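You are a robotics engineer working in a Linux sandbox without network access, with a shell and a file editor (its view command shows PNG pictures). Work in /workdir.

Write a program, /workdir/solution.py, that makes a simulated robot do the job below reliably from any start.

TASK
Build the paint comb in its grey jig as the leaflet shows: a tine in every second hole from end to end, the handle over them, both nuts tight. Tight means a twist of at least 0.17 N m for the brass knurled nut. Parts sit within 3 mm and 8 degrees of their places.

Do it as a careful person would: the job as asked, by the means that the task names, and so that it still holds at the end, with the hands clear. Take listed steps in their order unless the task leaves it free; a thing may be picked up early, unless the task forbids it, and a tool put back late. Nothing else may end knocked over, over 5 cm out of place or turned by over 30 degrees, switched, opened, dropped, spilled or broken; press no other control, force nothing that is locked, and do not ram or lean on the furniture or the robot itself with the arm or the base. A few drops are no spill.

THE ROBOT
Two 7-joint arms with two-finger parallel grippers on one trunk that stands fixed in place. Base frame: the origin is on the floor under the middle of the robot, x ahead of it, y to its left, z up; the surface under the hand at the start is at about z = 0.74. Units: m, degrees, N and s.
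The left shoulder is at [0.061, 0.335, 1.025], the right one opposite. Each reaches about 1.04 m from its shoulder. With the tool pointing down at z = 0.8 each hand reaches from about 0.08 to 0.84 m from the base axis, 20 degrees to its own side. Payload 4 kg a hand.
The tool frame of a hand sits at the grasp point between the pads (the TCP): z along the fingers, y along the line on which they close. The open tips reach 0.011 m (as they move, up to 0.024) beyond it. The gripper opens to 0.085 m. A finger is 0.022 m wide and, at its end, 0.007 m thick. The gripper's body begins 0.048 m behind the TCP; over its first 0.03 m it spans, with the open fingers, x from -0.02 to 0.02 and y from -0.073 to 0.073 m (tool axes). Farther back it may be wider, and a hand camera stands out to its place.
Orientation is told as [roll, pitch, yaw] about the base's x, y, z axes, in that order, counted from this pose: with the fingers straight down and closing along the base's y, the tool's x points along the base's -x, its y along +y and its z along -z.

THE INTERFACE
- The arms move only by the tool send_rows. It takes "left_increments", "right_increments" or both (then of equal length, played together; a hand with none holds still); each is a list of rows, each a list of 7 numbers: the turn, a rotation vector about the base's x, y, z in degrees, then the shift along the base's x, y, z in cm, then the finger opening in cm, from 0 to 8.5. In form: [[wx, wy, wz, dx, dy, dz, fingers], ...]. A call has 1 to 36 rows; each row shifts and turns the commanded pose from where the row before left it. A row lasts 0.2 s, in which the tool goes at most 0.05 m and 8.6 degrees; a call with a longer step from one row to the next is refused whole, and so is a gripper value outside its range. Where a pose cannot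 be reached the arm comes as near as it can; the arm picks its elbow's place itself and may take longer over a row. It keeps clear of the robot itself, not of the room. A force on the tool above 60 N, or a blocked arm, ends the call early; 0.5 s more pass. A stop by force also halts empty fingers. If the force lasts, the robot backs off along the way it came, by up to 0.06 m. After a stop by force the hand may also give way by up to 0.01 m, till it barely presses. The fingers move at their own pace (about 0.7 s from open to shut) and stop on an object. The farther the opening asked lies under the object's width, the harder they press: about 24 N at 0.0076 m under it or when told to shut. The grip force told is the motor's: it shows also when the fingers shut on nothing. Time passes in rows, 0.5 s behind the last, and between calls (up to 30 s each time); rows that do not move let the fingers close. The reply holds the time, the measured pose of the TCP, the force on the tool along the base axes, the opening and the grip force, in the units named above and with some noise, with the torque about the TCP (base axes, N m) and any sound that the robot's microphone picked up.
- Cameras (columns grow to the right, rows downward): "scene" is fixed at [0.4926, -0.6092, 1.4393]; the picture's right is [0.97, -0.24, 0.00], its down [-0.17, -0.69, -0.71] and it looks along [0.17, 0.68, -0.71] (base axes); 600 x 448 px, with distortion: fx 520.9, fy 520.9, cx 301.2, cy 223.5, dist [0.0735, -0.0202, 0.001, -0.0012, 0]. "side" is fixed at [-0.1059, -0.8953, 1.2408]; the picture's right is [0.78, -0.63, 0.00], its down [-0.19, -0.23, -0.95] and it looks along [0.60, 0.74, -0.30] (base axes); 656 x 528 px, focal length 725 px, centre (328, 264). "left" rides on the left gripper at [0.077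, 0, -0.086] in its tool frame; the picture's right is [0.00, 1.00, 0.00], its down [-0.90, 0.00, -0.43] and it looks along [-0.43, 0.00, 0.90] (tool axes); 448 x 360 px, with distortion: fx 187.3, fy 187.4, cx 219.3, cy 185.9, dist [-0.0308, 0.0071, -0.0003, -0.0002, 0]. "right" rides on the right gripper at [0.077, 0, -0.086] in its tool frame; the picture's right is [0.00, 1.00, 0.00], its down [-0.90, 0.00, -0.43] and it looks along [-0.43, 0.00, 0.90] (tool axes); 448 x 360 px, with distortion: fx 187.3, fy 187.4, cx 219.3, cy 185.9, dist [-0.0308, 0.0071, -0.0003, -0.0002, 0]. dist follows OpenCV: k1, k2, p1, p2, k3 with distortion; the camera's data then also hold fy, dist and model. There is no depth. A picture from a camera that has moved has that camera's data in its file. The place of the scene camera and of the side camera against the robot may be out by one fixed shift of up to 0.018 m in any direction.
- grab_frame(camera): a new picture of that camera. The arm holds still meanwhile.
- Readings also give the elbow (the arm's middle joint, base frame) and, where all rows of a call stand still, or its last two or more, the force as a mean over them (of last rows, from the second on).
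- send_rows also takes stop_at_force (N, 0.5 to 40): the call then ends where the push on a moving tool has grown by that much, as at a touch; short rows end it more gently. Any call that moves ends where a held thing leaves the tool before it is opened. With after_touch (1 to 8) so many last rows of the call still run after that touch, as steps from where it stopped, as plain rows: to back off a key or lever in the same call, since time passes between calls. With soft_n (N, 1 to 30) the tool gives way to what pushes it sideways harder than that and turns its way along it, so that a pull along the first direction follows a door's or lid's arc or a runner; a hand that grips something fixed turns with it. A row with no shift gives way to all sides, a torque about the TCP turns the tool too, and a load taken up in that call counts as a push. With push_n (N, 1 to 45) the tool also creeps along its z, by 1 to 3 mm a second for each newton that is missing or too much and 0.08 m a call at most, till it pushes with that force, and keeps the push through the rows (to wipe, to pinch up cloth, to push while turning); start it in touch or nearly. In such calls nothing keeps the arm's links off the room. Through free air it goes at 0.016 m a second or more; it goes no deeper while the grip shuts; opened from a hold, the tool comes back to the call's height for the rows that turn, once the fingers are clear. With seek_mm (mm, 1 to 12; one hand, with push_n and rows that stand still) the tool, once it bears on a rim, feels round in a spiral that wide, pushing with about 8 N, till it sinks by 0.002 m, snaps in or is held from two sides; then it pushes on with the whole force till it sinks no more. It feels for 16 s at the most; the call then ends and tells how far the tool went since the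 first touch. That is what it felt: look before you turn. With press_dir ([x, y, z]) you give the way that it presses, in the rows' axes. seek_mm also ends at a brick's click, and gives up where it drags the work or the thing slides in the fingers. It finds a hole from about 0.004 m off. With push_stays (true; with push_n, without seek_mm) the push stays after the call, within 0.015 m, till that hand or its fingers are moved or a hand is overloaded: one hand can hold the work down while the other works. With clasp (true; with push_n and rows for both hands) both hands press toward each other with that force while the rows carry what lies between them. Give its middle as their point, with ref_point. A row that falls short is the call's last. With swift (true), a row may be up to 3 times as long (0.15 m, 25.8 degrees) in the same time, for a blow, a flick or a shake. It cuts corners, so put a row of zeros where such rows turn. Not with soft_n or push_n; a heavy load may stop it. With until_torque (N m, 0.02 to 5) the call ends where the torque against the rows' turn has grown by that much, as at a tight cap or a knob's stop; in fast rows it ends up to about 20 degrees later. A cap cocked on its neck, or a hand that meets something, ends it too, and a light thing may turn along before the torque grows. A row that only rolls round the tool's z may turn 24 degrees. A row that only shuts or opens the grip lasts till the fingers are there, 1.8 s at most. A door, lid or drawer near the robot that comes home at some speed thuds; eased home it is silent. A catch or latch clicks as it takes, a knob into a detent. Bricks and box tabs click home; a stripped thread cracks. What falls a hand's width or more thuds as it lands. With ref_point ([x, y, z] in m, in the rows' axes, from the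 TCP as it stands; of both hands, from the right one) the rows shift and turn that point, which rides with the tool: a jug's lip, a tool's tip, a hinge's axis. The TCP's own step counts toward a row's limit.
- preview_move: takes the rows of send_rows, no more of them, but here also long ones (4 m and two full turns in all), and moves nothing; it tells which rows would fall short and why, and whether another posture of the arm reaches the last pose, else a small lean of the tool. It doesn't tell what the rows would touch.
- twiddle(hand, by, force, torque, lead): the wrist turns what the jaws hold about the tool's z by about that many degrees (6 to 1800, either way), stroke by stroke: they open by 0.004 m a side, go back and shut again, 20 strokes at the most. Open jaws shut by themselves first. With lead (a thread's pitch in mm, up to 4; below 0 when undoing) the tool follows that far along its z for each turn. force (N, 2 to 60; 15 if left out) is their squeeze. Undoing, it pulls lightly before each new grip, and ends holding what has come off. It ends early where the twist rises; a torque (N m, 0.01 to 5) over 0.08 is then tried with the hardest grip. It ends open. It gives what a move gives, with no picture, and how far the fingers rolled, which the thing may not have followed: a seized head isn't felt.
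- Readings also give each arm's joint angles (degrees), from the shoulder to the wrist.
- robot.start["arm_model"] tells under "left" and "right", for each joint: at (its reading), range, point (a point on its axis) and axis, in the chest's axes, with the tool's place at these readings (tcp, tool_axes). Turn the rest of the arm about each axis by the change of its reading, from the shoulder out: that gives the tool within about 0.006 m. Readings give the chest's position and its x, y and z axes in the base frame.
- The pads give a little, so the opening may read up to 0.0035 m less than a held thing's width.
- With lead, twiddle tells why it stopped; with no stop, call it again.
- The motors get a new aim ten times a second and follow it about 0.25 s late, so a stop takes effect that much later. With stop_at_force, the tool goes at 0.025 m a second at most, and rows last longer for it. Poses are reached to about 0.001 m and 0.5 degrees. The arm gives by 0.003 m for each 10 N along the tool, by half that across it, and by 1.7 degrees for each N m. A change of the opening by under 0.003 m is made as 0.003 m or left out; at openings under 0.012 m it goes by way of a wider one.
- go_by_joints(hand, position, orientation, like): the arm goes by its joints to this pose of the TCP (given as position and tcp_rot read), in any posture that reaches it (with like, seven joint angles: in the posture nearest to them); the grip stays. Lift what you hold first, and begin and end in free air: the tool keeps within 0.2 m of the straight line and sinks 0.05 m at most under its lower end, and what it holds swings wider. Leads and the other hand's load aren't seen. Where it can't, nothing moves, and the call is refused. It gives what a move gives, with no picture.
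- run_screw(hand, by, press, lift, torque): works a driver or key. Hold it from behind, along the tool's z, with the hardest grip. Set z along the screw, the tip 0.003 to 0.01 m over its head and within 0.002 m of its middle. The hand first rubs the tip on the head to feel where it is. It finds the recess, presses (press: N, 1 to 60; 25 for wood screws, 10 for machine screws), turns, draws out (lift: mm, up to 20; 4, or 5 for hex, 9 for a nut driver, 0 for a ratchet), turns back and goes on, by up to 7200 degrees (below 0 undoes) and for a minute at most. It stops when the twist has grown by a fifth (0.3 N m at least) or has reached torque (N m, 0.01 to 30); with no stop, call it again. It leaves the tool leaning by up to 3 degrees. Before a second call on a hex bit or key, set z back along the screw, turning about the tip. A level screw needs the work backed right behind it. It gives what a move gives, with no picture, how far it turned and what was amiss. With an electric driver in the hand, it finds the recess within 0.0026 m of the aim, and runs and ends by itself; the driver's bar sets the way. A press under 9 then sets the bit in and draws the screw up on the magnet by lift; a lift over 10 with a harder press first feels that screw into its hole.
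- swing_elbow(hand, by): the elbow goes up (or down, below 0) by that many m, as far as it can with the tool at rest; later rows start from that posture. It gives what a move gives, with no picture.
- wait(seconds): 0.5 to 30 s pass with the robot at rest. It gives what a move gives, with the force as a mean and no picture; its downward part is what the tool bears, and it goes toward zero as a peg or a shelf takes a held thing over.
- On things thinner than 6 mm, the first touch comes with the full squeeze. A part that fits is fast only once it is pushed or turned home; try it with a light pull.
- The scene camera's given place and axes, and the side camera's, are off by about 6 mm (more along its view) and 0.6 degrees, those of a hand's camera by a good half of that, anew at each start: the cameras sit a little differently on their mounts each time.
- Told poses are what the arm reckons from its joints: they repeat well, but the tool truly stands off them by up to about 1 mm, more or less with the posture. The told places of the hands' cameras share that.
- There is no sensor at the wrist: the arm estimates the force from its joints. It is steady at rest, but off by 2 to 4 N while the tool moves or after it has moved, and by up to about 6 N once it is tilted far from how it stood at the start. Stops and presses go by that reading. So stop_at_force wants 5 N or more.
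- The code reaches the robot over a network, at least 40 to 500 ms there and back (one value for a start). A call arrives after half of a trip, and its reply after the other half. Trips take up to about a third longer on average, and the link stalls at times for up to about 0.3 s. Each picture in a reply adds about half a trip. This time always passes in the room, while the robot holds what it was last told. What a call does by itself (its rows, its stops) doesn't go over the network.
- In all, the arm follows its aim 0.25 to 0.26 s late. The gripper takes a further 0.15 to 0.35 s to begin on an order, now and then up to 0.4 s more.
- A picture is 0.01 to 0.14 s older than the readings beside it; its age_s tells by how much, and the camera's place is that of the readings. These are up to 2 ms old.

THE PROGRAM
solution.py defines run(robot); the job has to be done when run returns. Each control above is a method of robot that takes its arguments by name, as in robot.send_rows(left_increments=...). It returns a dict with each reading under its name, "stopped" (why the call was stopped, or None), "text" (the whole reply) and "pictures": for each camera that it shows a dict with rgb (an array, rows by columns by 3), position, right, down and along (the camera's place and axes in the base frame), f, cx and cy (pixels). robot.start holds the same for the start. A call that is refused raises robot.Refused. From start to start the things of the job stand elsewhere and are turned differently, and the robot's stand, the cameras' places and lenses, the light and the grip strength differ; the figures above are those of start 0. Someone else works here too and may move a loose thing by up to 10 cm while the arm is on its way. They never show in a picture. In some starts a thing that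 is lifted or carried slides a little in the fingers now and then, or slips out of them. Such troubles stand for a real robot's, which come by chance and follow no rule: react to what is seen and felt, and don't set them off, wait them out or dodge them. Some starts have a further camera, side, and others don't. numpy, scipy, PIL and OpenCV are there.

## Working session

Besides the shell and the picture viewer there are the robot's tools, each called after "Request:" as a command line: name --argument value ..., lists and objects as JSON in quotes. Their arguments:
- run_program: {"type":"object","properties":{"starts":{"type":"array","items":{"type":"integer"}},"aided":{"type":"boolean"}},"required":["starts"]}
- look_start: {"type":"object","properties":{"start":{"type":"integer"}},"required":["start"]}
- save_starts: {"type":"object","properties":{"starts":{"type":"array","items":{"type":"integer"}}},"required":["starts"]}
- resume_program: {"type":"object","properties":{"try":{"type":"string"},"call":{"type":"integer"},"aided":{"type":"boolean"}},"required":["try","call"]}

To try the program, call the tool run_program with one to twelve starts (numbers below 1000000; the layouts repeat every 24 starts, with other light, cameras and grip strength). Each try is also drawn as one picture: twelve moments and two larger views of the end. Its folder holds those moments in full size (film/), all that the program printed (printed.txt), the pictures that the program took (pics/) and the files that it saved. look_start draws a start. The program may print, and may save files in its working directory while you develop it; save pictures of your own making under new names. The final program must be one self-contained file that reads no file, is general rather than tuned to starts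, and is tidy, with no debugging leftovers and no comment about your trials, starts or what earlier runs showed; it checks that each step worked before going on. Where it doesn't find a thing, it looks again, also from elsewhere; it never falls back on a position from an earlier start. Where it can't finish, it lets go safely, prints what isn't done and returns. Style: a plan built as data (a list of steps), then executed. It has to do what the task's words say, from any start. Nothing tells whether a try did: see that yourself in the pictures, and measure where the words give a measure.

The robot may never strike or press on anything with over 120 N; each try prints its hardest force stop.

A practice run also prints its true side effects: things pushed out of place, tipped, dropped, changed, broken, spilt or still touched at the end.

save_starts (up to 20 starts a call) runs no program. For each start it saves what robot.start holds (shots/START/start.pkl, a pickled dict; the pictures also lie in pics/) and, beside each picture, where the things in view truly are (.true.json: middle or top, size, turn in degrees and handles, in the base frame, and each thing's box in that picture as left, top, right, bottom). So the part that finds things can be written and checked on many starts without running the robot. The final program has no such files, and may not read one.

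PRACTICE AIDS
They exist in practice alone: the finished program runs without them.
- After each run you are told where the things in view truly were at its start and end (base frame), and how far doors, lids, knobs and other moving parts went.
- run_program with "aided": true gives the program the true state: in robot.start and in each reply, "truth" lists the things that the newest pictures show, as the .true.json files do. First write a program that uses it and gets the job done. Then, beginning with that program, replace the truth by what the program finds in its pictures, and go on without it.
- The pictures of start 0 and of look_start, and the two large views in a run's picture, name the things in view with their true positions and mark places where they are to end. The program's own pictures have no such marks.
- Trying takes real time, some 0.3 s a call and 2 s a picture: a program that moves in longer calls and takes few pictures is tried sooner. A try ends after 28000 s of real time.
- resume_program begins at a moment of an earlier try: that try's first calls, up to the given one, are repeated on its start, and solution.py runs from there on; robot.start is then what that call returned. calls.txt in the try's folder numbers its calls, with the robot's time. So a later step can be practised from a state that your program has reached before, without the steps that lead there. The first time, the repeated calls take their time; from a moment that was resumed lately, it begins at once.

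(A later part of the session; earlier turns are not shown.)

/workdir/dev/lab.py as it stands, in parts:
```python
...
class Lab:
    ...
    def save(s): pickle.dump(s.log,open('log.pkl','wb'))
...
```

Request:
run_program --starts '[2161,2163,2165,2167,2169,2171,2172,2174,2176,2178,2180,2182]'

```text
start 2161: the program ran to its end; ended at 789 s after 380 calls; force stops 0; side effects: none; picture: runs/073_start2161/film.png
truly, at the start (base frame, m): grey comb jig middle [0.678, 0.15, 0.77], turned -90.0 degrees; drilled comb bar middle [0.662, 0.422, 0.772], turned -13.0 degrees; green-headed tine middle [0.572, -0.101, 0.78], turned -89.0 degrees; green-headed tine middle [0.622, -0.1, 0.78], turned -89.0 degrees; green-headed tine middle [0.672, -0.099, 0.78], turned -89.0 degrees; green-headed tine middle [0.722, -0.098, 0.78], turned -89.0 degrees; green-headed tine middle [0.772, -0.096, 0.78], turned -89.0 degrees; teal comb handle middle [0.615, 0.569, 0.771], turned -176.0 degrees; brass knurled nut middle [0.616, -0.17, 0.754], turned -24.0 degrees; brass knurled nut middle [0.709, -0.06, 0.754], turned 59.0 degrees; comb tine board middle [0.673, -0.144, 0.769], turned -89.0 degrees; comb bar board middle [0.623, 0.475, 0.744], turned -78.0 degrees
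truly, at the end (base frame, m): grey comb jig middle [0.678, 0.15, 0.77], turned -90.0 degrees; drilled comb bar middle [0.678, 0.15, 0.815], turned -90.0 degrees; green-headed tine middle [0.677, 0.08, 0.789], turned -128.0 degrees; green-headed tine middle [0.678, 0.149, 0.789], turned -70.0 degrees; green-headed tine middle [0.678, 0.219, 0.789], turned -135.0 degrees; green-headed tine middle [0.678, 0.185, 0.789], turned -75.0 degrees; green-headed tine middle [0.678, 0.114, 0.789], turned -82.0 degrees; teal comb handle middle [0.678, 0.15, 0.83], turned 90.0 degrees; brass knurled nut middle [0.678, 0.056, 0.832], turned 3.0 degrees; brass knurled nut middle [0.679, 0.244, 0.832], turned 105.0 degrees; comb bar board middle [0.623, 0.475, 0.744], turned -78.0 degrees
The comb is built.

start 2163: the program ran to its end; ended at 929 s after 535 calls; force stops 0; side effects: none; picture: runs/073_start2163/film.png
truly, at the start (base frame, m): grey comb jig middle [0.624, 0.044, 0.77], turned -173.0 degrees; drilled comb bar middle [0.611, 0.322, 0.772], turned 168.0 degrees; green-headed tine middle [0.528, -0.155, 0.78], turned -90.0 degrees; green-headed tine middle [0.578, -0.155, 0.78], turned -90.0 degrees; green-headed tine middle [0.628, -0.155, 0.78], turned -90.0 degrees; green-headed tine middle [0.678, -0.155, 0.78], turned -90.0 degrees; green-headed tine middle [0.728, -0.155, 0.78], turned -90.0 degrees; teal comb handle middle [0.569, 0.486, 0.768], turned 46.0 degrees; brass knurled nut middle [0.578, -0.117, 0.754], turned -90.0 degrees; brass knurled nut middle [0.683, -0.212, 0.754], turned 118.0 degrees; comb tine board middle [0.628, -0.2, 0.769], turned -90.0 degrees; comb bar board middle [0.595, 0.406, 0.744], turned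 -87.0 degrees; comb leaflet middle [0.893, 0.1, 0.873], turned -90.0 degrees
truly, at the end (base frame, m): grey comb jig middle [0.624, 0.044, 0.77], turned -173.0 degrees; drilled comb bar middle [0.623, 0.044, 0.815], turned -174.0 degrees; green-headed tine middle [0.659, 0.048, 0.789], turned -42.0 degrees; green-headed tine middle [0.553, 0.037, 0.789], turned -71.0 degrees; green-headed tine middle [0.588, 0.04, 0.789], turned -69.0 degrees; green-headed tine middle [0.624, 0.044, 0.789], turned -69.0 degrees; green-headed tine middle [0.693, 0.052, 0.789], turned -159.0 degrees; teal comb handle middle [0.623, 0.045, 0.83], turned 6.0 degrees; brass knurled nut middle [0.53, 0.034, 0.832], turned -141.0 degrees; brass knurled nut middle [0.717, 0.054, 0.832], turned 83.0 degrees; comb bar board middle [0.595, 0.406, 0.744], turned -87.0 degrees
put a tine into hole 7: the tine slipped out of the fingers
put a tine into hole 7: the tine was laid down for a better grip
set the first nut on its stud: the nut slipped out of the fingers
The comb is built.

start 2165: the program ran to its end; ended at 787 s after 455 calls; force stops 0; side effects: none; picture: runs/073_start2165/film.png
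truly, at the start (base frame, m): grey comb jig middle [0.668, 0.065, 0.77], turned 166.0 degrees; drilled comb bar middle [0.632, 0.348, 0.772], turned 172.0 degrees; green-headed tine middle [0.578, -0.105, 0.78], turned -90.0 degrees; green-headed tine middle [0.628, -0.105, 0.78], turned -90.0 degrees; green-headed tine middle [0.678, -0.105, 0.78], turned -90.0 degrees; green-headed tine middle [0.728, -0.105, 0.78], turned -90.0 degrees; green-headed tine middle [0.778, -0.105, 0.78], turned -90.0 degrees; teal comb handle middle [0.664, 0.543, 0.771], turned 177.0 degrees; brass knurled nut middle [0.628, -0.195, 0.754], turned -90.0 degrees; brass knurled nut middle [0.742, -0.064, 0.754], turned -54.0 degrees; comb tine board middle [0.678, -0.15, 0.769], turned -90.0 degrees; comb bar board middle [0.662, 0.449, 0.744], turned -100.0 degrees
truly, at the end (base frame, m): grey comb jig middle [0.668, 0.065, 0.77], turned 166.0 degrees; drilled comb bar middle [0.668, 0.066, 0.815], turned 166.0 degrees; green-headed tine middle [0.6, 0.082, 0.789], turned -60.0 degrees; green-headed tine middle [0.634, 0.074, 0.789], turned -80.0 degrees; green-headed tine middle [0.668, 0.065, 0.789], turned -87.0 degrees; green-headed tine middle [0.702, 0.057, 0.789], turned -62.0 degrees; green-headed tine middle [0.735, 0.049, 0.789], turned -24.0 degrees; teal comb handle middle [0.667, 0.065, 0.83], turned 166.0 degrees; brass knurled nut middle [0.759, 0.043, 0.832], turned -119.0 degrees; brass knurled nut middle [0.577, 0.088, 0.832], turned -37.0 degrees; comb bar board middle [0.662, 0.449, 0.744], turned -100.0 degrees
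The comb is built.

start 2167: the program ran to its end; ended at 901 s after 471 calls; force stops 0; side effects: none; picture: runs/073_start2167/film.png
truly, at the start (base frame, m): grey comb jig middle [0.728, 0.1, 0.77], turned -90.0 degrees; drilled comb bar middle [0.73, 0.299, 0.772], turned -6.0 degrees; green-headed tine middle [0.622, -0.146, 0.78], turned -100.0 degrees; green-headed tine middle [0.671, -0.155, 0.78], turned -100.0 degrees; green-headed tine middle [0.72, -0.163, 0.78], turned -100.0 degrees; green-headed tine middle [0.769, -0.172, 0.78], turned -100.0 degrees; green-headed tine middle [0.819, -0.18, 0.78], turned -100.0 degrees; teal comb handle middle [0.677, 0.495, 0.768], turned -29.0 degrees; brass knurled nut middle [0.673, -0.209, 0.754], turned 128.0 degrees; brass knurled nut middle [0.768, -0.231, 0.754], turned -94.0 degrees; comb tine board middle [0.712, -0.208, 0.769], turned -100.0 degrees
truly, at the end (base frame, m): grey comb jig middle [0.728, 0.1, 0.77], turned -90.0 degrees; drilled comb bar middle [0.728, 0.1, 0.815], turned -90.0 degrees; green-headed tine middle [0.727, 0.029, 0.789], turned 35.0 degrees; green-headed tine middle [0.728, 0.169, 0.789], turned -132.0 degrees; green-headed tine middle [0.728, 0.134, 0.789], turned -122.0 degrees; green-headed tine middle [0.727, 0.099, 0.789], turned -69.0 degrees; green-headed tine middle [0.728, 0.064, 0.789], turned -75.0 degrees; teal comb handle middle [0.728, 0.1, 0.83], turned -91.0 degrees; brass knurled nut middle [0.729, 0.194, 0.832], turned 120.0 degrees; brass knurled nut middle [0.727, 0.006, 0.832], turned -111.0 degrees; comb bar board middle [0.727, 0.394, 0.744], turned -89.0 degrees
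put a tine into hole 5: the tine slipped out of the fingers
put a tine into hole 5: the tine was laid down for a better grip
The comb is built.

start 2169: the program ran to its end; ended at 686 s after 375 calls; force stops 0; side effects: none; picture: runs/073_start2169/film.png
truly, at the start (base frame, m): grey comb jig middle [0.678, 0.25, 0.77], turned -90.0 degrees; drilled comb bar middle [0.65, 0.486, 0.772], turned 0.0 degrees; green-headed tine middle [0.578, -0.005, 0.78], turned -90.0 degrees; green-headed tine middle [0.628, -0.005, 0.78], turned -90.0 degrees; green-headed tine middle [0.678, -0.005, 0.78], turned -90.0 degrees; green-headed tine middle [0.728, -0.005, 0.78], turned -90.0 degrees; green-headed tine middle [0.778, -0.005, 0.78], turned -90.0 degrees; teal comb handle middle [0.681, 0.616, 0.771], turned -169.0 degrees; brass knurled nut middle [0.631, -0.077, 0.754], turned -107.0 degrees; brass knurled nut middle [0.728, -0.095, 0.754], turned -90.0 degrees; comb tine board middle [0.678, -0.05, 0.769], turned -90.0 degrees; comb bar board middle [0.65, 0.536, 0.744], turned -90.0 degrees
truly, at the end (base frame, m): grey comb jig middle [0.678, 0.25, 0.77], turned -90.0 degrees; drilled comb bar middle [0.678, 0.251, 0.815], turned -90.0 degrees; green-headed tine middle [0.677, 0.18, 0.789], turned -166.0 degrees; green-headed tine middle [0.678, 0.251, 0.789], turned -75.0 degrees; green-headed tine middle [0.679, 0.321, 0.789], turned 34.0 degrees; green-headed tine middle [0.678, 0.286, 0.789], turned -104.0 degrees; green-headed tine middle [0.678, 0.216, 0.789], turned -77.0 degrees; teal comb handle middle [0.678, 0.25, 0.83], turned 90.0 degrees; brass knurled nut middle [0.679, 0.345, 0.832], turned -85.0 degrees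; brass knurled nut middle [0.677, 0.157, 0.832], turned -97.0 degrees; comb bar board middle [0.65, 0.536, 0.744], turned -90.0 degrees
put a tine into hole 1: the tine slipped out of the fingers
The comb is built.

start 2171: the program ran to its end; ended at 1080 s after 609 calls; force stops 0; side effects: none; picture: runs/073_start2171/film.png
truly, at the start (base frame, m): grey comb jig middle [0.678, 0.1, 0.77], turned -90.0 degrees; drilled comb bar middle [0.678, 0.377, 0.772], turned 1.0 degrees; green-headed tine middle [0.567, -0.18, 0.78], turned -87.0 degrees; green-headed tine middle [0.617, -0.177, 0.78], turned -87.0 degrees; green-headed tine middle [0.667, -0.174, 0.78], turned -87.0 degrees; green-headed tine middle [0.717, -0.171, 0.78], turned -87.0 degrees; green-headed tine middle [0.767, -0.169, 0.78], turned -87.0 degrees; teal comb handle middle [0.629, 0.48, 0.771], turned 3.0 degrees; brass knurled nut middle [0.616, -0.22, 0.754], turned -162.0 degrees; brass knurled nut middle [0.713, -0.109, 0.754], turned 45.0 degrees; comb tine board middle [0.669, -0.219, 0.769], turned -87.0 degrees
truly, at the end (base frame, m): grey comb jig middle [0.678, 0.1, 0.77], turned -90.0 degrees; drilled comb bar middle [0.678, 0.101, 0.815], turned -90.0 degrees; green-headed tine middle [0.678, 0.031, 0.789], turned -125.0 degrees; green-headed tine middle [0.678, 0.066, 0.789], turned -76.0 degrees; green-headed tine middle [0.678, 0.135, 0.789], turned -79.0 degrees; green-headed tine middle [0.679, 0.17, 0.789], turned -135.0 degrees; green-headed tine middle [0.679, 0.101, 0.789], turned -15.0 degrees; teal comb handle middle [0.677, 0.1, 0.83], turned -90.0 degrees; brass knurled nut middle [0.677, 0.007, 0.832], turned 130.0 degrees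; brass knurled nut middle [0.679, 0.195, 0.832], turned 71.0 degrees; comb bar board middle [0.67, 0.394, 0.744], turned -96.0 degrees
set the handle over the tines: the handle slipped out of the fingers
set the second nut on its stud: the fingers did not shut on the nut
set the second nut on its stud: the nut was laid down for a better grip
set the second nut on its stud: the nut was laid down for a better grip
set the second nut on its stud: the nut slipped out of the fingers
set the second nut on its stud: the nut is not seen in its seat
set the second nut on its stud: the nut was laid down for a better grip
set the second nut on its stud: the nut was laid down for a better grip
set the second nut on its stud: the nut was laid down for a better grip
set the second nut on its stud: the nut was laid down for a better grip
The comb is built.

start 2172: the program ran to its end; ended at 905 s after 465 calls; force stops 0; side effects: none; picture: runs/073_start2172/film.png
truly, at the start (base frame, m): grey comb jig middle [0.628, 0.1, 0.77], turned -90.0 degrees; drilled comb bar middle [0.578, 0.334, 0.772], turned 28.0 degrees; green-headed tine middle [0.528, -0.155, 0.78], turned -90.0 degrees; green-headed tine middle [0.578, -0.155, 0.78], turned -90.0 degrees; green-headed tine middle [0.628, -0.155, 0.78], turned -90.0 degrees; green-headed tine middle [0.678, -0.155, 0.78], turned -90.0 degrees; green-headed tine middle [0.728, -0.155, 0.78], turned -90.0 degrees; teal comb handle middle [0.577, 0.521, 0.768], turned -93.0 degrees; brass knurled nut middle [0.584, -0.118, 0.754], turned 169.0 degrees; brass knurled nut middle [0.672, -0.119, 0.754], turned -174.0 degrees; comb tine board middle [0.628, -0.2, 0.769], turned -90.0 degrees; comb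 bar board middle [0.623, 0.403, 0.744], turned -86.0 degrees
truly, at the end (base frame, m): grey comb jig middle [0.628, 0.1, 0.77], turned -90.0 degrees; drilled comb bar middle [0.628, 0.101, 0.815], turned -90.0 degrees; green-headed tine middle [0.627, 0.066, 0.789], turned -17.0 degrees; green-headed tine middle [0.629, 0.136, 0.789], turned -60.0 degrees; green-headed tine middle [0.629, 0.171, 0.789], turned -145.0 degrees; green-headed tine middle [0.628, 0.101, 0.789], turned -80.0 degrees; green-headed tine middle [0.628, 0.031, 0.789], turned -43.0 degrees; teal comb handle middle [0.629, 0.102, 0.83], turned 90.0 degrees; brass knurled nut middle [0.629, 0.195, 0.832], turned -127.0 degrees; brass knurled nut middle [0.627, 0.007, 0.832], turned 128.0 degrees; comb bar board middle [0.623, 0.403, 0.744], turned -86.0 degrees
put a tine into hole 3: the tine slipped out of the fingers
put a tine into hole 3: the tine was laid down for a better grip
set the second nut on its stud: the fingers did not shut on the nut
set the second nut on its stud: the nut slipped out of the fingers
The comb is built.

start 2174: the program ran to its end; ended at 874 s after 383 calls; force stops 0; side effects: none; picture: runs/073_start2174/film.png
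truly, at the start (base frame, m): grey comb jig middle [0.678, 0.15, 0.77], turned -90.0 degrees; drilled comb bar middle [0.679, 0.423, 0.772], turned 2.0 degrees; green-headed tine middle [0.572, -0.117, 0.78], turned -95.0 degrees; green-headed tine middle [0.622, -0.121, 0.78], turned -95.0 degrees; green-headed tine middle [0.672, -0.125, 0.78], turned -95.0 degrees; green-headed tine middle [0.722, -0.129, 0.78], turned -95.0 degrees; green-headed tine middle [0.771, -0.132, 0.78], turned -95.0 degrees; teal comb handle middle [0.616, 0.575, 0.768], turned -143.0 degrees; brass knurled nut middle [0.616, -0.025, 0.745], turned -24.0 degrees; brass knurled nut middle [0.714, -0.218, 0.754], turned -95.0 degrees; comb bar board middle [0.639, 0.456, 0.744], turned -94.0 degrees; comb tine board middle [0.668, -0.169, 0.769], turned -95.0 degrees
truly, at the end (base frame, m): grey comb jig middle [0.678, 0.15, 0.77], turned -90.0 degrees; drilled comb bar middle [0.678, 0.15, 0.815], turned -90.0 degrees; teal comb handle middle [0.678, 0.15, 0.83], turned 90.0 degrees; brass knurled nut middle [0.679, 0.244, 0.832], turned -39.0 degrees; brass knurled nut middle [0.677, 0.056, 0.832], turned -93.0 degrees; comb bar board middle [0.639, 0.456, 0.744], turned -94.0 degrees
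The comb is built.

start 2176: the program ran to its end; ended at 714 s after 377 calls; force stops 0; side effects: none; picture: runs/073_start2176/film.png
truly, at the start (base frame, m): grey comb jig middle [0.628, 0.15, 0.77], turned -90.0 degrees; drilled comb bar middle [0.568, 0.411, 0.772], turned -164.0 degrees; green-headed tine middle [0.531, -0.15, 0.78], turned -88.0 degrees; green-headed tine middle [0.581, -0.148, 0.78], turned -88.0 degrees; green-headed tine middle [0.631, -0.147, 0.78], turned -88.0 degrees; green-headed tine middle [0.681, -0.145, 0.78], turned -88.0 degrees; green-headed tine middle [0.731, -0.144, 0.78], turned -88.0 degrees; teal comb handle middle [0.595, 0.489, 0.771], turned 3.0 degrees; brass knurled nut middle [0.573, -0.189, 0.754], turned 85.0 degrees; brass knurled nut middle [0.676, -0.212, 0.754], turned 8.0 degrees; comb tine board middle [0.632, -0.192, 0.769], turned -88.0 degrees; comb bar board middle [0.598, 0.449, 0.744], turned -87.0 degrees; comb leaflet middle [0.877, 0.163, 0.873], turned -92.0 degrees
truly, at the end (base frame, m): grey comb jig middle [0.628, 0.15, 0.77], turned -90.0 degrees; drilled comb bar middle [0.629, 0.149, 0.815], turned 90.0 degrees; green-headed tine middle [0.628, 0.079, 0.789], turned -103.0 degrees; green-headed tine middle [0.628, 0.15, 0.789], turned -15.0 degrees; green-headed tine middle [0.628, 0.219, 0.789], turned -135.0 degrees; green-headed tine middle [0.628, 0.184, 0.789], turned -177.0 degrees; green-headed tine middle [0.628, 0.114, 0.789], turned -102.0 degrees; teal comb handle middle [0.629, 0.149, 0.83], turned -90.0 degrees; brass knurled nut middle [0.629, 0.243, 0.832], turned 142.0 degrees; brass knurled nut middle [0.629, 0.055, 0.832], turned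 -31.0 degrees; comb bar board middle [0.598, 0.449, 0.744], turned -87.0 degrees
The comb is built.

start 2178: the program ran to its end; ended at 714 s after 370 calls; force stops 0; side effects: none; picture: runs/073_start2178/film.png
truly, at the start (base frame, m): grey comb jig middle [0.678, 0.05, 0.77], turned -90.0 degrees; drilled comb bar middle [0.625, 0.311, 0.772], turned -11.0 degrees; green-headed tine middle [0.572, -0.182, 0.78], turned -91.0 degrees; green-headed tine middle [0.622, -0.183, 0.78], turned -91.0 degrees; green-headed tine middle [0.672, -0.183, 0.78], turned -91.0 degrees; green-headed tine middle [0.722, -0.184, 0.78], turned -91.0 degrees; green-headed tine middle [0.772, -0.184, 0.78], turned -91.0 degrees; teal comb handle middle [0.653, 0.436, 0.771], turned -148.0 degrees; brass knurled nut middle [0.621, -0.273, 0.754], turned -91.0 degrees; brass knurled nut middle [0.716, -0.218, 0.754], turned -91.0 degrees; comb tine board middle [0.671, -0.228, 0.769], turned -91.0 degrees
truly, at the end (base frame, m): grey comb jig middle [0.678, 0.05, 0.77], turned -90.0 degrees; drilled comb bar middle [0.678, 0.05, 0.815], turned -90.0 degrees; green-headed tine middle [0.677, -0.019, 0.789], turned -13.0 degrees; green-headed tine middle [0.678, 0.051, 0.789], turned -75.0 degrees; green-headed tine middle [0.678, 0.12, 0.789], turned -114.0 degrees; green-headed tine middle [0.679, 0.085, 0.789], turned -95.0 degrees; green-headed tine middle [0.678, 0.015, 0.789], turned -90.0 degrees; teal comb handle middle [0.678, 0.05, 0.83], turned 89.0 degrees; brass knurled nut middle [0.677, -0.044, 0.832], turned -89.0 degrees; brass knurled nut middle [0.679, 0.144, 0.832], turned -150.0 degrees; comb bar board middle [0.661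, 0.375, 0.744], turned -96.0 degrees
The comb is built.

start 2180: the program ran to its end; ended at 776 s after 359 calls; force stops 0; side effects: none; picture: runs/073_start2180/film.png
truly, at the start (base frame, m): grey comb jig middle [0.678, 0.2, 0.77], turned -90.0 degrees; drilled comb bar middle [0.685, 0.404, 0.772], turned 21.0 degrees; green-headed tine middle [0.571, -0.086, 0.78], turned -87.0 degrees; green-headed tine middle [0.621, -0.084, 0.78], turned -87.0 degrees; green-headed tine middle [0.671, -0.082, 0.78], turned -87.0 degrees; green-headed tine middle [0.721, -0.08, 0.78], turned -87.0 degrees; green-headed tine middle [0.771, -0.077, 0.78], turned -87.0 degrees; teal comb handle middle [0.673, 0.572, 0.771], turned -156.0 degrees; brass knurled nut middle [0.625, -0.174, 0.754], turned -87.0 degrees; brass knurled nut middle [0.725, -0.169, 0.754], turned -87.0 degrees; comb tine board middle [0.673, -0.127, 0.769], turned -87.0 degrees; comb bar board middle [0.653, 0.494, 0.744], turned -79.0 degrees
truly, at the end (base frame, m): grey comb jig middle [0.678, 0.2, 0.77], turned -90.0 degrees; drilled comb bar middle [0.678, 0.2, 0.815], turned -90.0 degrees; green-headed tine middle [0.677, 0.13, 0.789], turned -137.0 degrees; green-headed tine middle [0.678, 0.2, 0.789], turned -71.0 degrees; green-headed tine middle [0.678, 0.27, 0.789], turned -17.0 degrees; green-headed tine middle [0.678, 0.235, 0.789], turned -76.0 degrees; green-headed tine middle [0.677, 0.165, 0.789], turned -73.0 degrees; teal comb handle middle [0.678, 0.2, 0.83], turned 89.0 degrees; brass knurled nut middle [0.677, 0.106, 0.832], turned -73.0 degrees; brass knurled nut middle [0.679, 0.294, 0.832], turned -69.0 degrees; comb bar board middle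 [0.653, 0.494, 0.744], turned -79.0 degrees
The comb is built.

start 2182: the program ran to its end; ended at 878 s after 459 calls; force stops 0; side effects: none; picture: runs/073_start2182/film.png
truly, at the start (base frame, m): grey comb jig middle [0.674, 0.17, 0.77], turned 165.0 degrees; drilled comb bar middle [0.676, 0.446, 0.772], turned -9.0 degrees; green-headed tine middle [0.573, -0.041, 0.78], turned -92.0 degrees; green-headed tine middle [0.623, -0.043, 0.78], turned -92.0 degrees; green-headed tine middle [0.673, -0.044, 0.78], turned -92.0 degrees; green-headed tine middle [0.723, -0.046, 0.78], turned -92.0 degrees; green-headed tine middle [0.773, -0.047, 0.78], turned -92.0 degrees; teal comb handle middle [0.643, 0.632, 0.768], turned 71.0 degrees; brass knurled nut middle [0.621, -0.133, 0.754], turned -92.0 degrees; brass knurled nut middle [0.721, -0.136, 0.754], turned -92.0 degrees; comb tine board middle [0.672, -0.089, 0.769], turned -92.0 degrees
truly, at the end (base frame, m): grey comb jig middle [0.674, 0.17, 0.77], turned 165.0 degrees; drilled comb bar middle [0.673, 0.17, 0.815], turned -16.0 degrees; green-headed tine middle [0.606, 0.19, 0.789], turned -98.0 degrees; green-headed tine middle [0.639, 0.179, 0.789], turned -88.0 degrees; green-headed tine middle [0.673, 0.171, 0.789], turned -118.0 degrees; green-headed tine middle [0.707, 0.161, 0.789], turned -90.0 degrees; green-headed tine middle [0.74, 0.152, 0.789], turned -89.0 degrees; teal comb handle middle [0.673, 0.17, 0.83], turned -15.0 degrees; brass knurled nut middle [0.583, 0.196, 0.832], turned -95.0 degrees; brass knurled nut middle [0.764, 0.145, 0.832], turned -83.0 degrees; comb bar board middle [0.65, 0.549, 0.744], turned -82.0 degrees
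lay the bar in the jig: the bar slipped out of the fingers
lay the bar in the jig: the bar slipped out of the fingers
lay the bar in the jig: the bar slipped out of the fingers
The comb is built.
```

```bash
cd /workdir && ls runs | tail -15 && ls runs/073_start2174 runs/073_start2174/film && cat runs/073_start2174/printed.txt && cmp solution.py tmp/final_v5.py && echo same
```

```text
071_start1942
071_start1943
072_start1934
073_start2161
073_start2163
073_start2165
073_start2167
073_start2169
073_start2171
073_start2172
073_start2174
073_start2176
073_start2178
073_start2180
073_start2182
runs/073_start2174:
calls.txt
film
film.png
pics
printed.txt
solution.py

runs/073_start2174/film:
00_0s.png
01_45s.png
02_76s.png
03_117s.png
04_147s.png
05_211s.png
06_268s.png
07_378s.png
08_472s.png
09_658s.png
10_769s.png
11_874s.png
The comb is built.
same
```

View /workdir/runs/073_start2174/film.png

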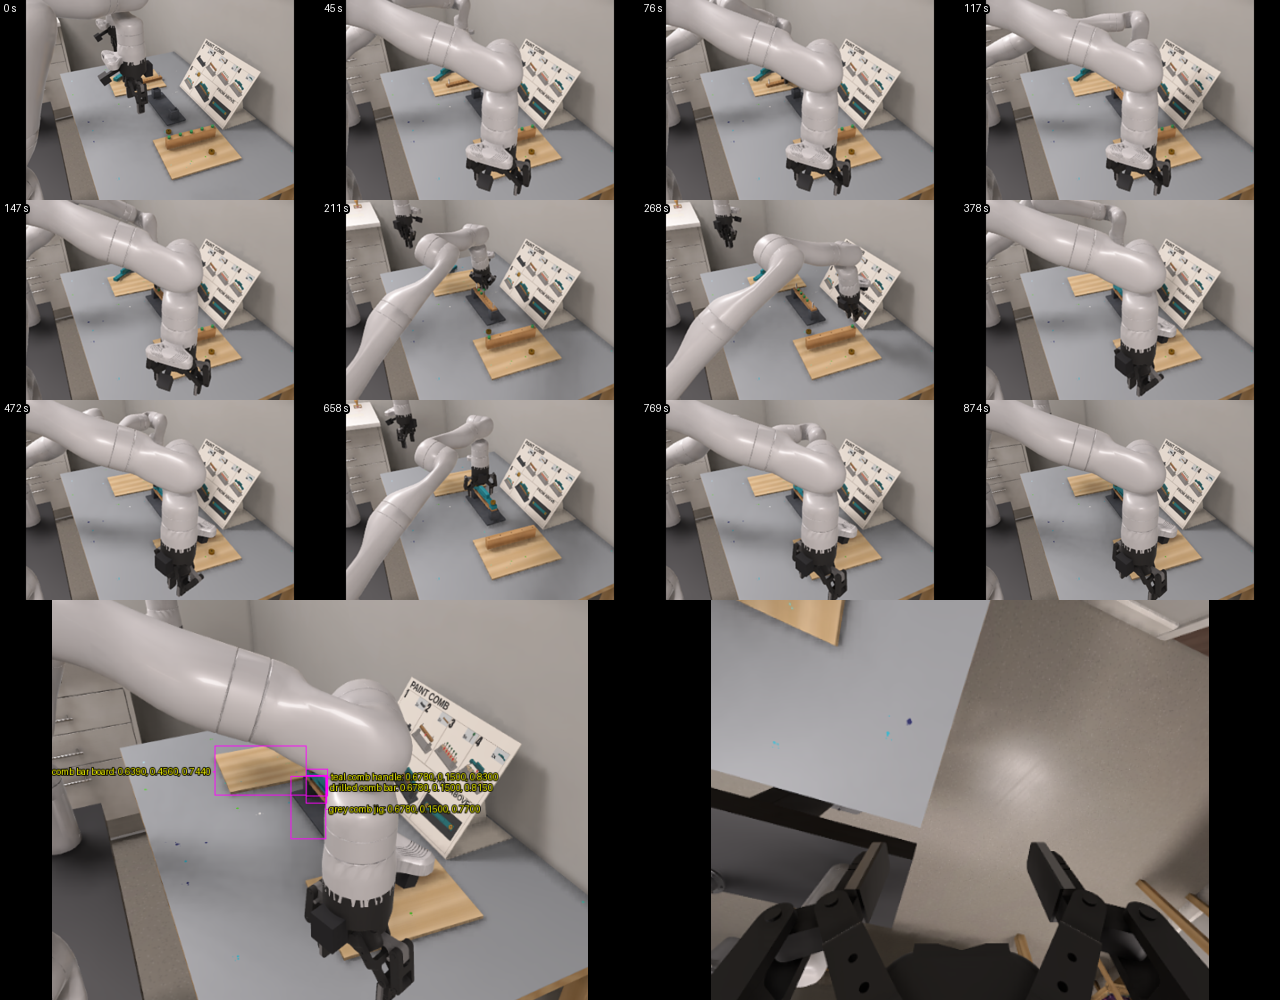

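```bash
cd /workdir && ls runs/073_start2174/pics | tr '\n' ' '; echo; grep -n grab_frame runs/073_start2174/calls.txt | tail -40
```

```text
000_left.json 000_left.png 000_right.json 000_right.png 000_scene.json 000_scene.png 000_side.json 000_side.png 004_right.json 004_right.png 006_right.json 006_right.png 009_right.json 009_right.png 011_right.json 011_right.png 014_right.json 014_right.png 018_left.json 018_left.png 021_left.json 021_left.png 023_left.json 023_left.png 026_left.json 026_left.png 028_left.json 028_left.png 031_left.json 031_left.png 034_left.json 034_left.png 036_left.json 036_left.png 040_left.json 040_left.png 046_left.json 046_left.png 049_left.json 049_left.png 061_left.json 061_left.png 063_left.json 063_left.png 067_left.json 067_left.png 069_left.json 069_left.png 073_left.json 073_left.png 078_left.json 078_left.png 089_left.json 089_left.png 092_left.json 092_left.png 095_left.json 095_left.png 100_left.json 100_left.png 109_left.json 109_left.png 113_right.json 113_right.png 118_right.json 118_right.png 122_right.json 122_right.png 131_right.json 131_right.png 135_left.json 135_left.png 138_left.json 138_left.png 144_left.json 144_left.png 153_left.json 153_left.png 157_right.json 157_right.png 160_right.json 160_right.png 164_right.json 164_right.png 173_right.json 173_right.png 177_left.json 177_left.png 180_left.json 180_left.png 185_left.json 185_left.png 187_left.json 187_left.png 191_left.json 191_left.png 202_left.json 202_left.png 204_left.json 204_left.png 207_left.json 207_left.png 209_left.json 209_left.png 212_left.json 212_left.png 216_left.json 216_left.png 226_left.json 226_left.png 228_left.json 228_left.png 231_left.json 231_left.png 233_left.json 233_left.png 235_left.json 235_left.png 242_left.json 242_left.png 247_left.json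 247_left.png 253_left.json 253_left.png 259_left.json 259_left.png 265_left.json 265_left.png 271_left.json 271_left.png 276_left.json 276_left.png 282_left.json 282_left.png 287_left.json 287_left.png 292_left.json 292_left.png 299_left.json 299_left.png 305_left.json 305_left.png 319_left.json 319_left.png 321_left.json 321_left.png 323_left.json 323_left.png 326_right.json 326_right.png 330_right.json 330_right.png 335_right.json 335_right.png 348_right.json 348_right.png 350_right.json 350_right.png 353_right.json 353_right.png 356_left.json 356_left.png 358_left.json 358_left.png 363_left.json 363_left.png 370_left.json 370_left.png 375_left.json 375_left.png 381_left.json 381_left.png 386_left.json 386_left.png 392_left.json 392_left.png 397_left.json 397_left.png 402_left.json 402_left.png 408_left.json 408_left.png 414_left.json 414_left.png 429_left.json 429_left.png 431_left.json 431_left.png 433_left.json 433_left.png 
192:192 393.5 s grab_frame
194:194 400.0 s grab_frame
196:196 402.8 s grab_frame
198:198 407.2 s grab_frame
204:204 424.3 s grab_frame
209:209 439.2 s grab_frame
214:214 454.1 s grab_frame
220:220 470.4 s grab_frame
225:225 485.4 s grab_frame
230:230 502.5 s grab_frame
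235:235 517.2 s grab_frame
240:240 530.4 s grab_frame
245:245 537.5 s grab_frame
250:250 544.8 s grab_frame
257:257 554.9 s grab_frame
262:262 562.0 s grab_frame
275:275 593.1 s grab_frame
277:277 596.5 s grab_frame
279:279 603.0 s grab_frame
282:282 610.9 s grab_frame
286:286 617.8 s grab_frame
290:290 625.6 s grab_frame
303:303 646.0 s grab_frame
305:305 651.6 s grab_frame
307:307 658.2 s grab_frame
310:310 667.8 s grab_frame
312:312 672.2 s grab_frame
317:317 689.2 s grab_frame
323:323 711.5 s grab_frame
328:328 726.9 s grab_frame
333:333 738.0 s grab_frame
338:338 753.7 s grab_frame
343:343 769.5 s grab_frame
348:348 785.0 s grab_frame
353:353 800.3 s grab_frame
358:358 810.2 s grab_frame
364:364 819.0 s grab_frame
378:378 859.5 s grab_frame
380:380 862.7 s grab_frame
382:382 869.2 s grab_frame
```

```bash
cd /workdir && python -c "
from PIL import Image
n=['177_left','180_left','185_left','429_left','431_left','433_left']
im=Image.new('RGB',(448*3,360*2))
for i,k in enumerate(n): im.paste(Image.open(f'runs/073_start2174/pics/{k}.png'),(448*(i%3),360*(i//3)))
im.save('tmp/chk2174.png')"
```

```text
(no output)
```

View /workdir/tmp/chk2174.png

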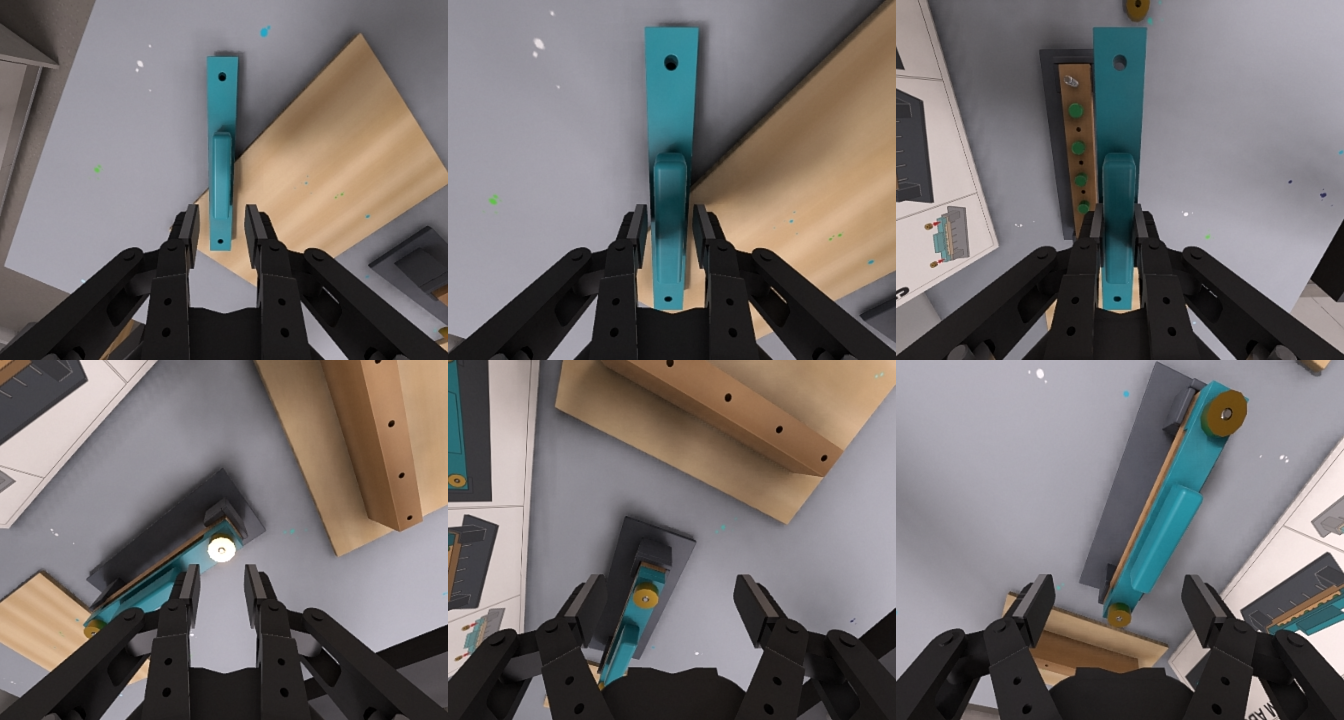

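```bash
cd /workdir && python -c "
from PIL import Image
n=['153_left','173_right','187_left']
im=Image.new('RGB',(448*3,360))
for i,k in enumerate(n): im.paste(Image.open(f'runs/073_start2174/pics/{k}.png'),(448*(i%3),360*(i//3)))
im.save('tmp/chk2174.png')"; ls runs | grep -E 'start(2160|2162|2164|2166|2168|2170|2173|2175|2177|2179|2181|2183)$'
```

```text
(no output)
```

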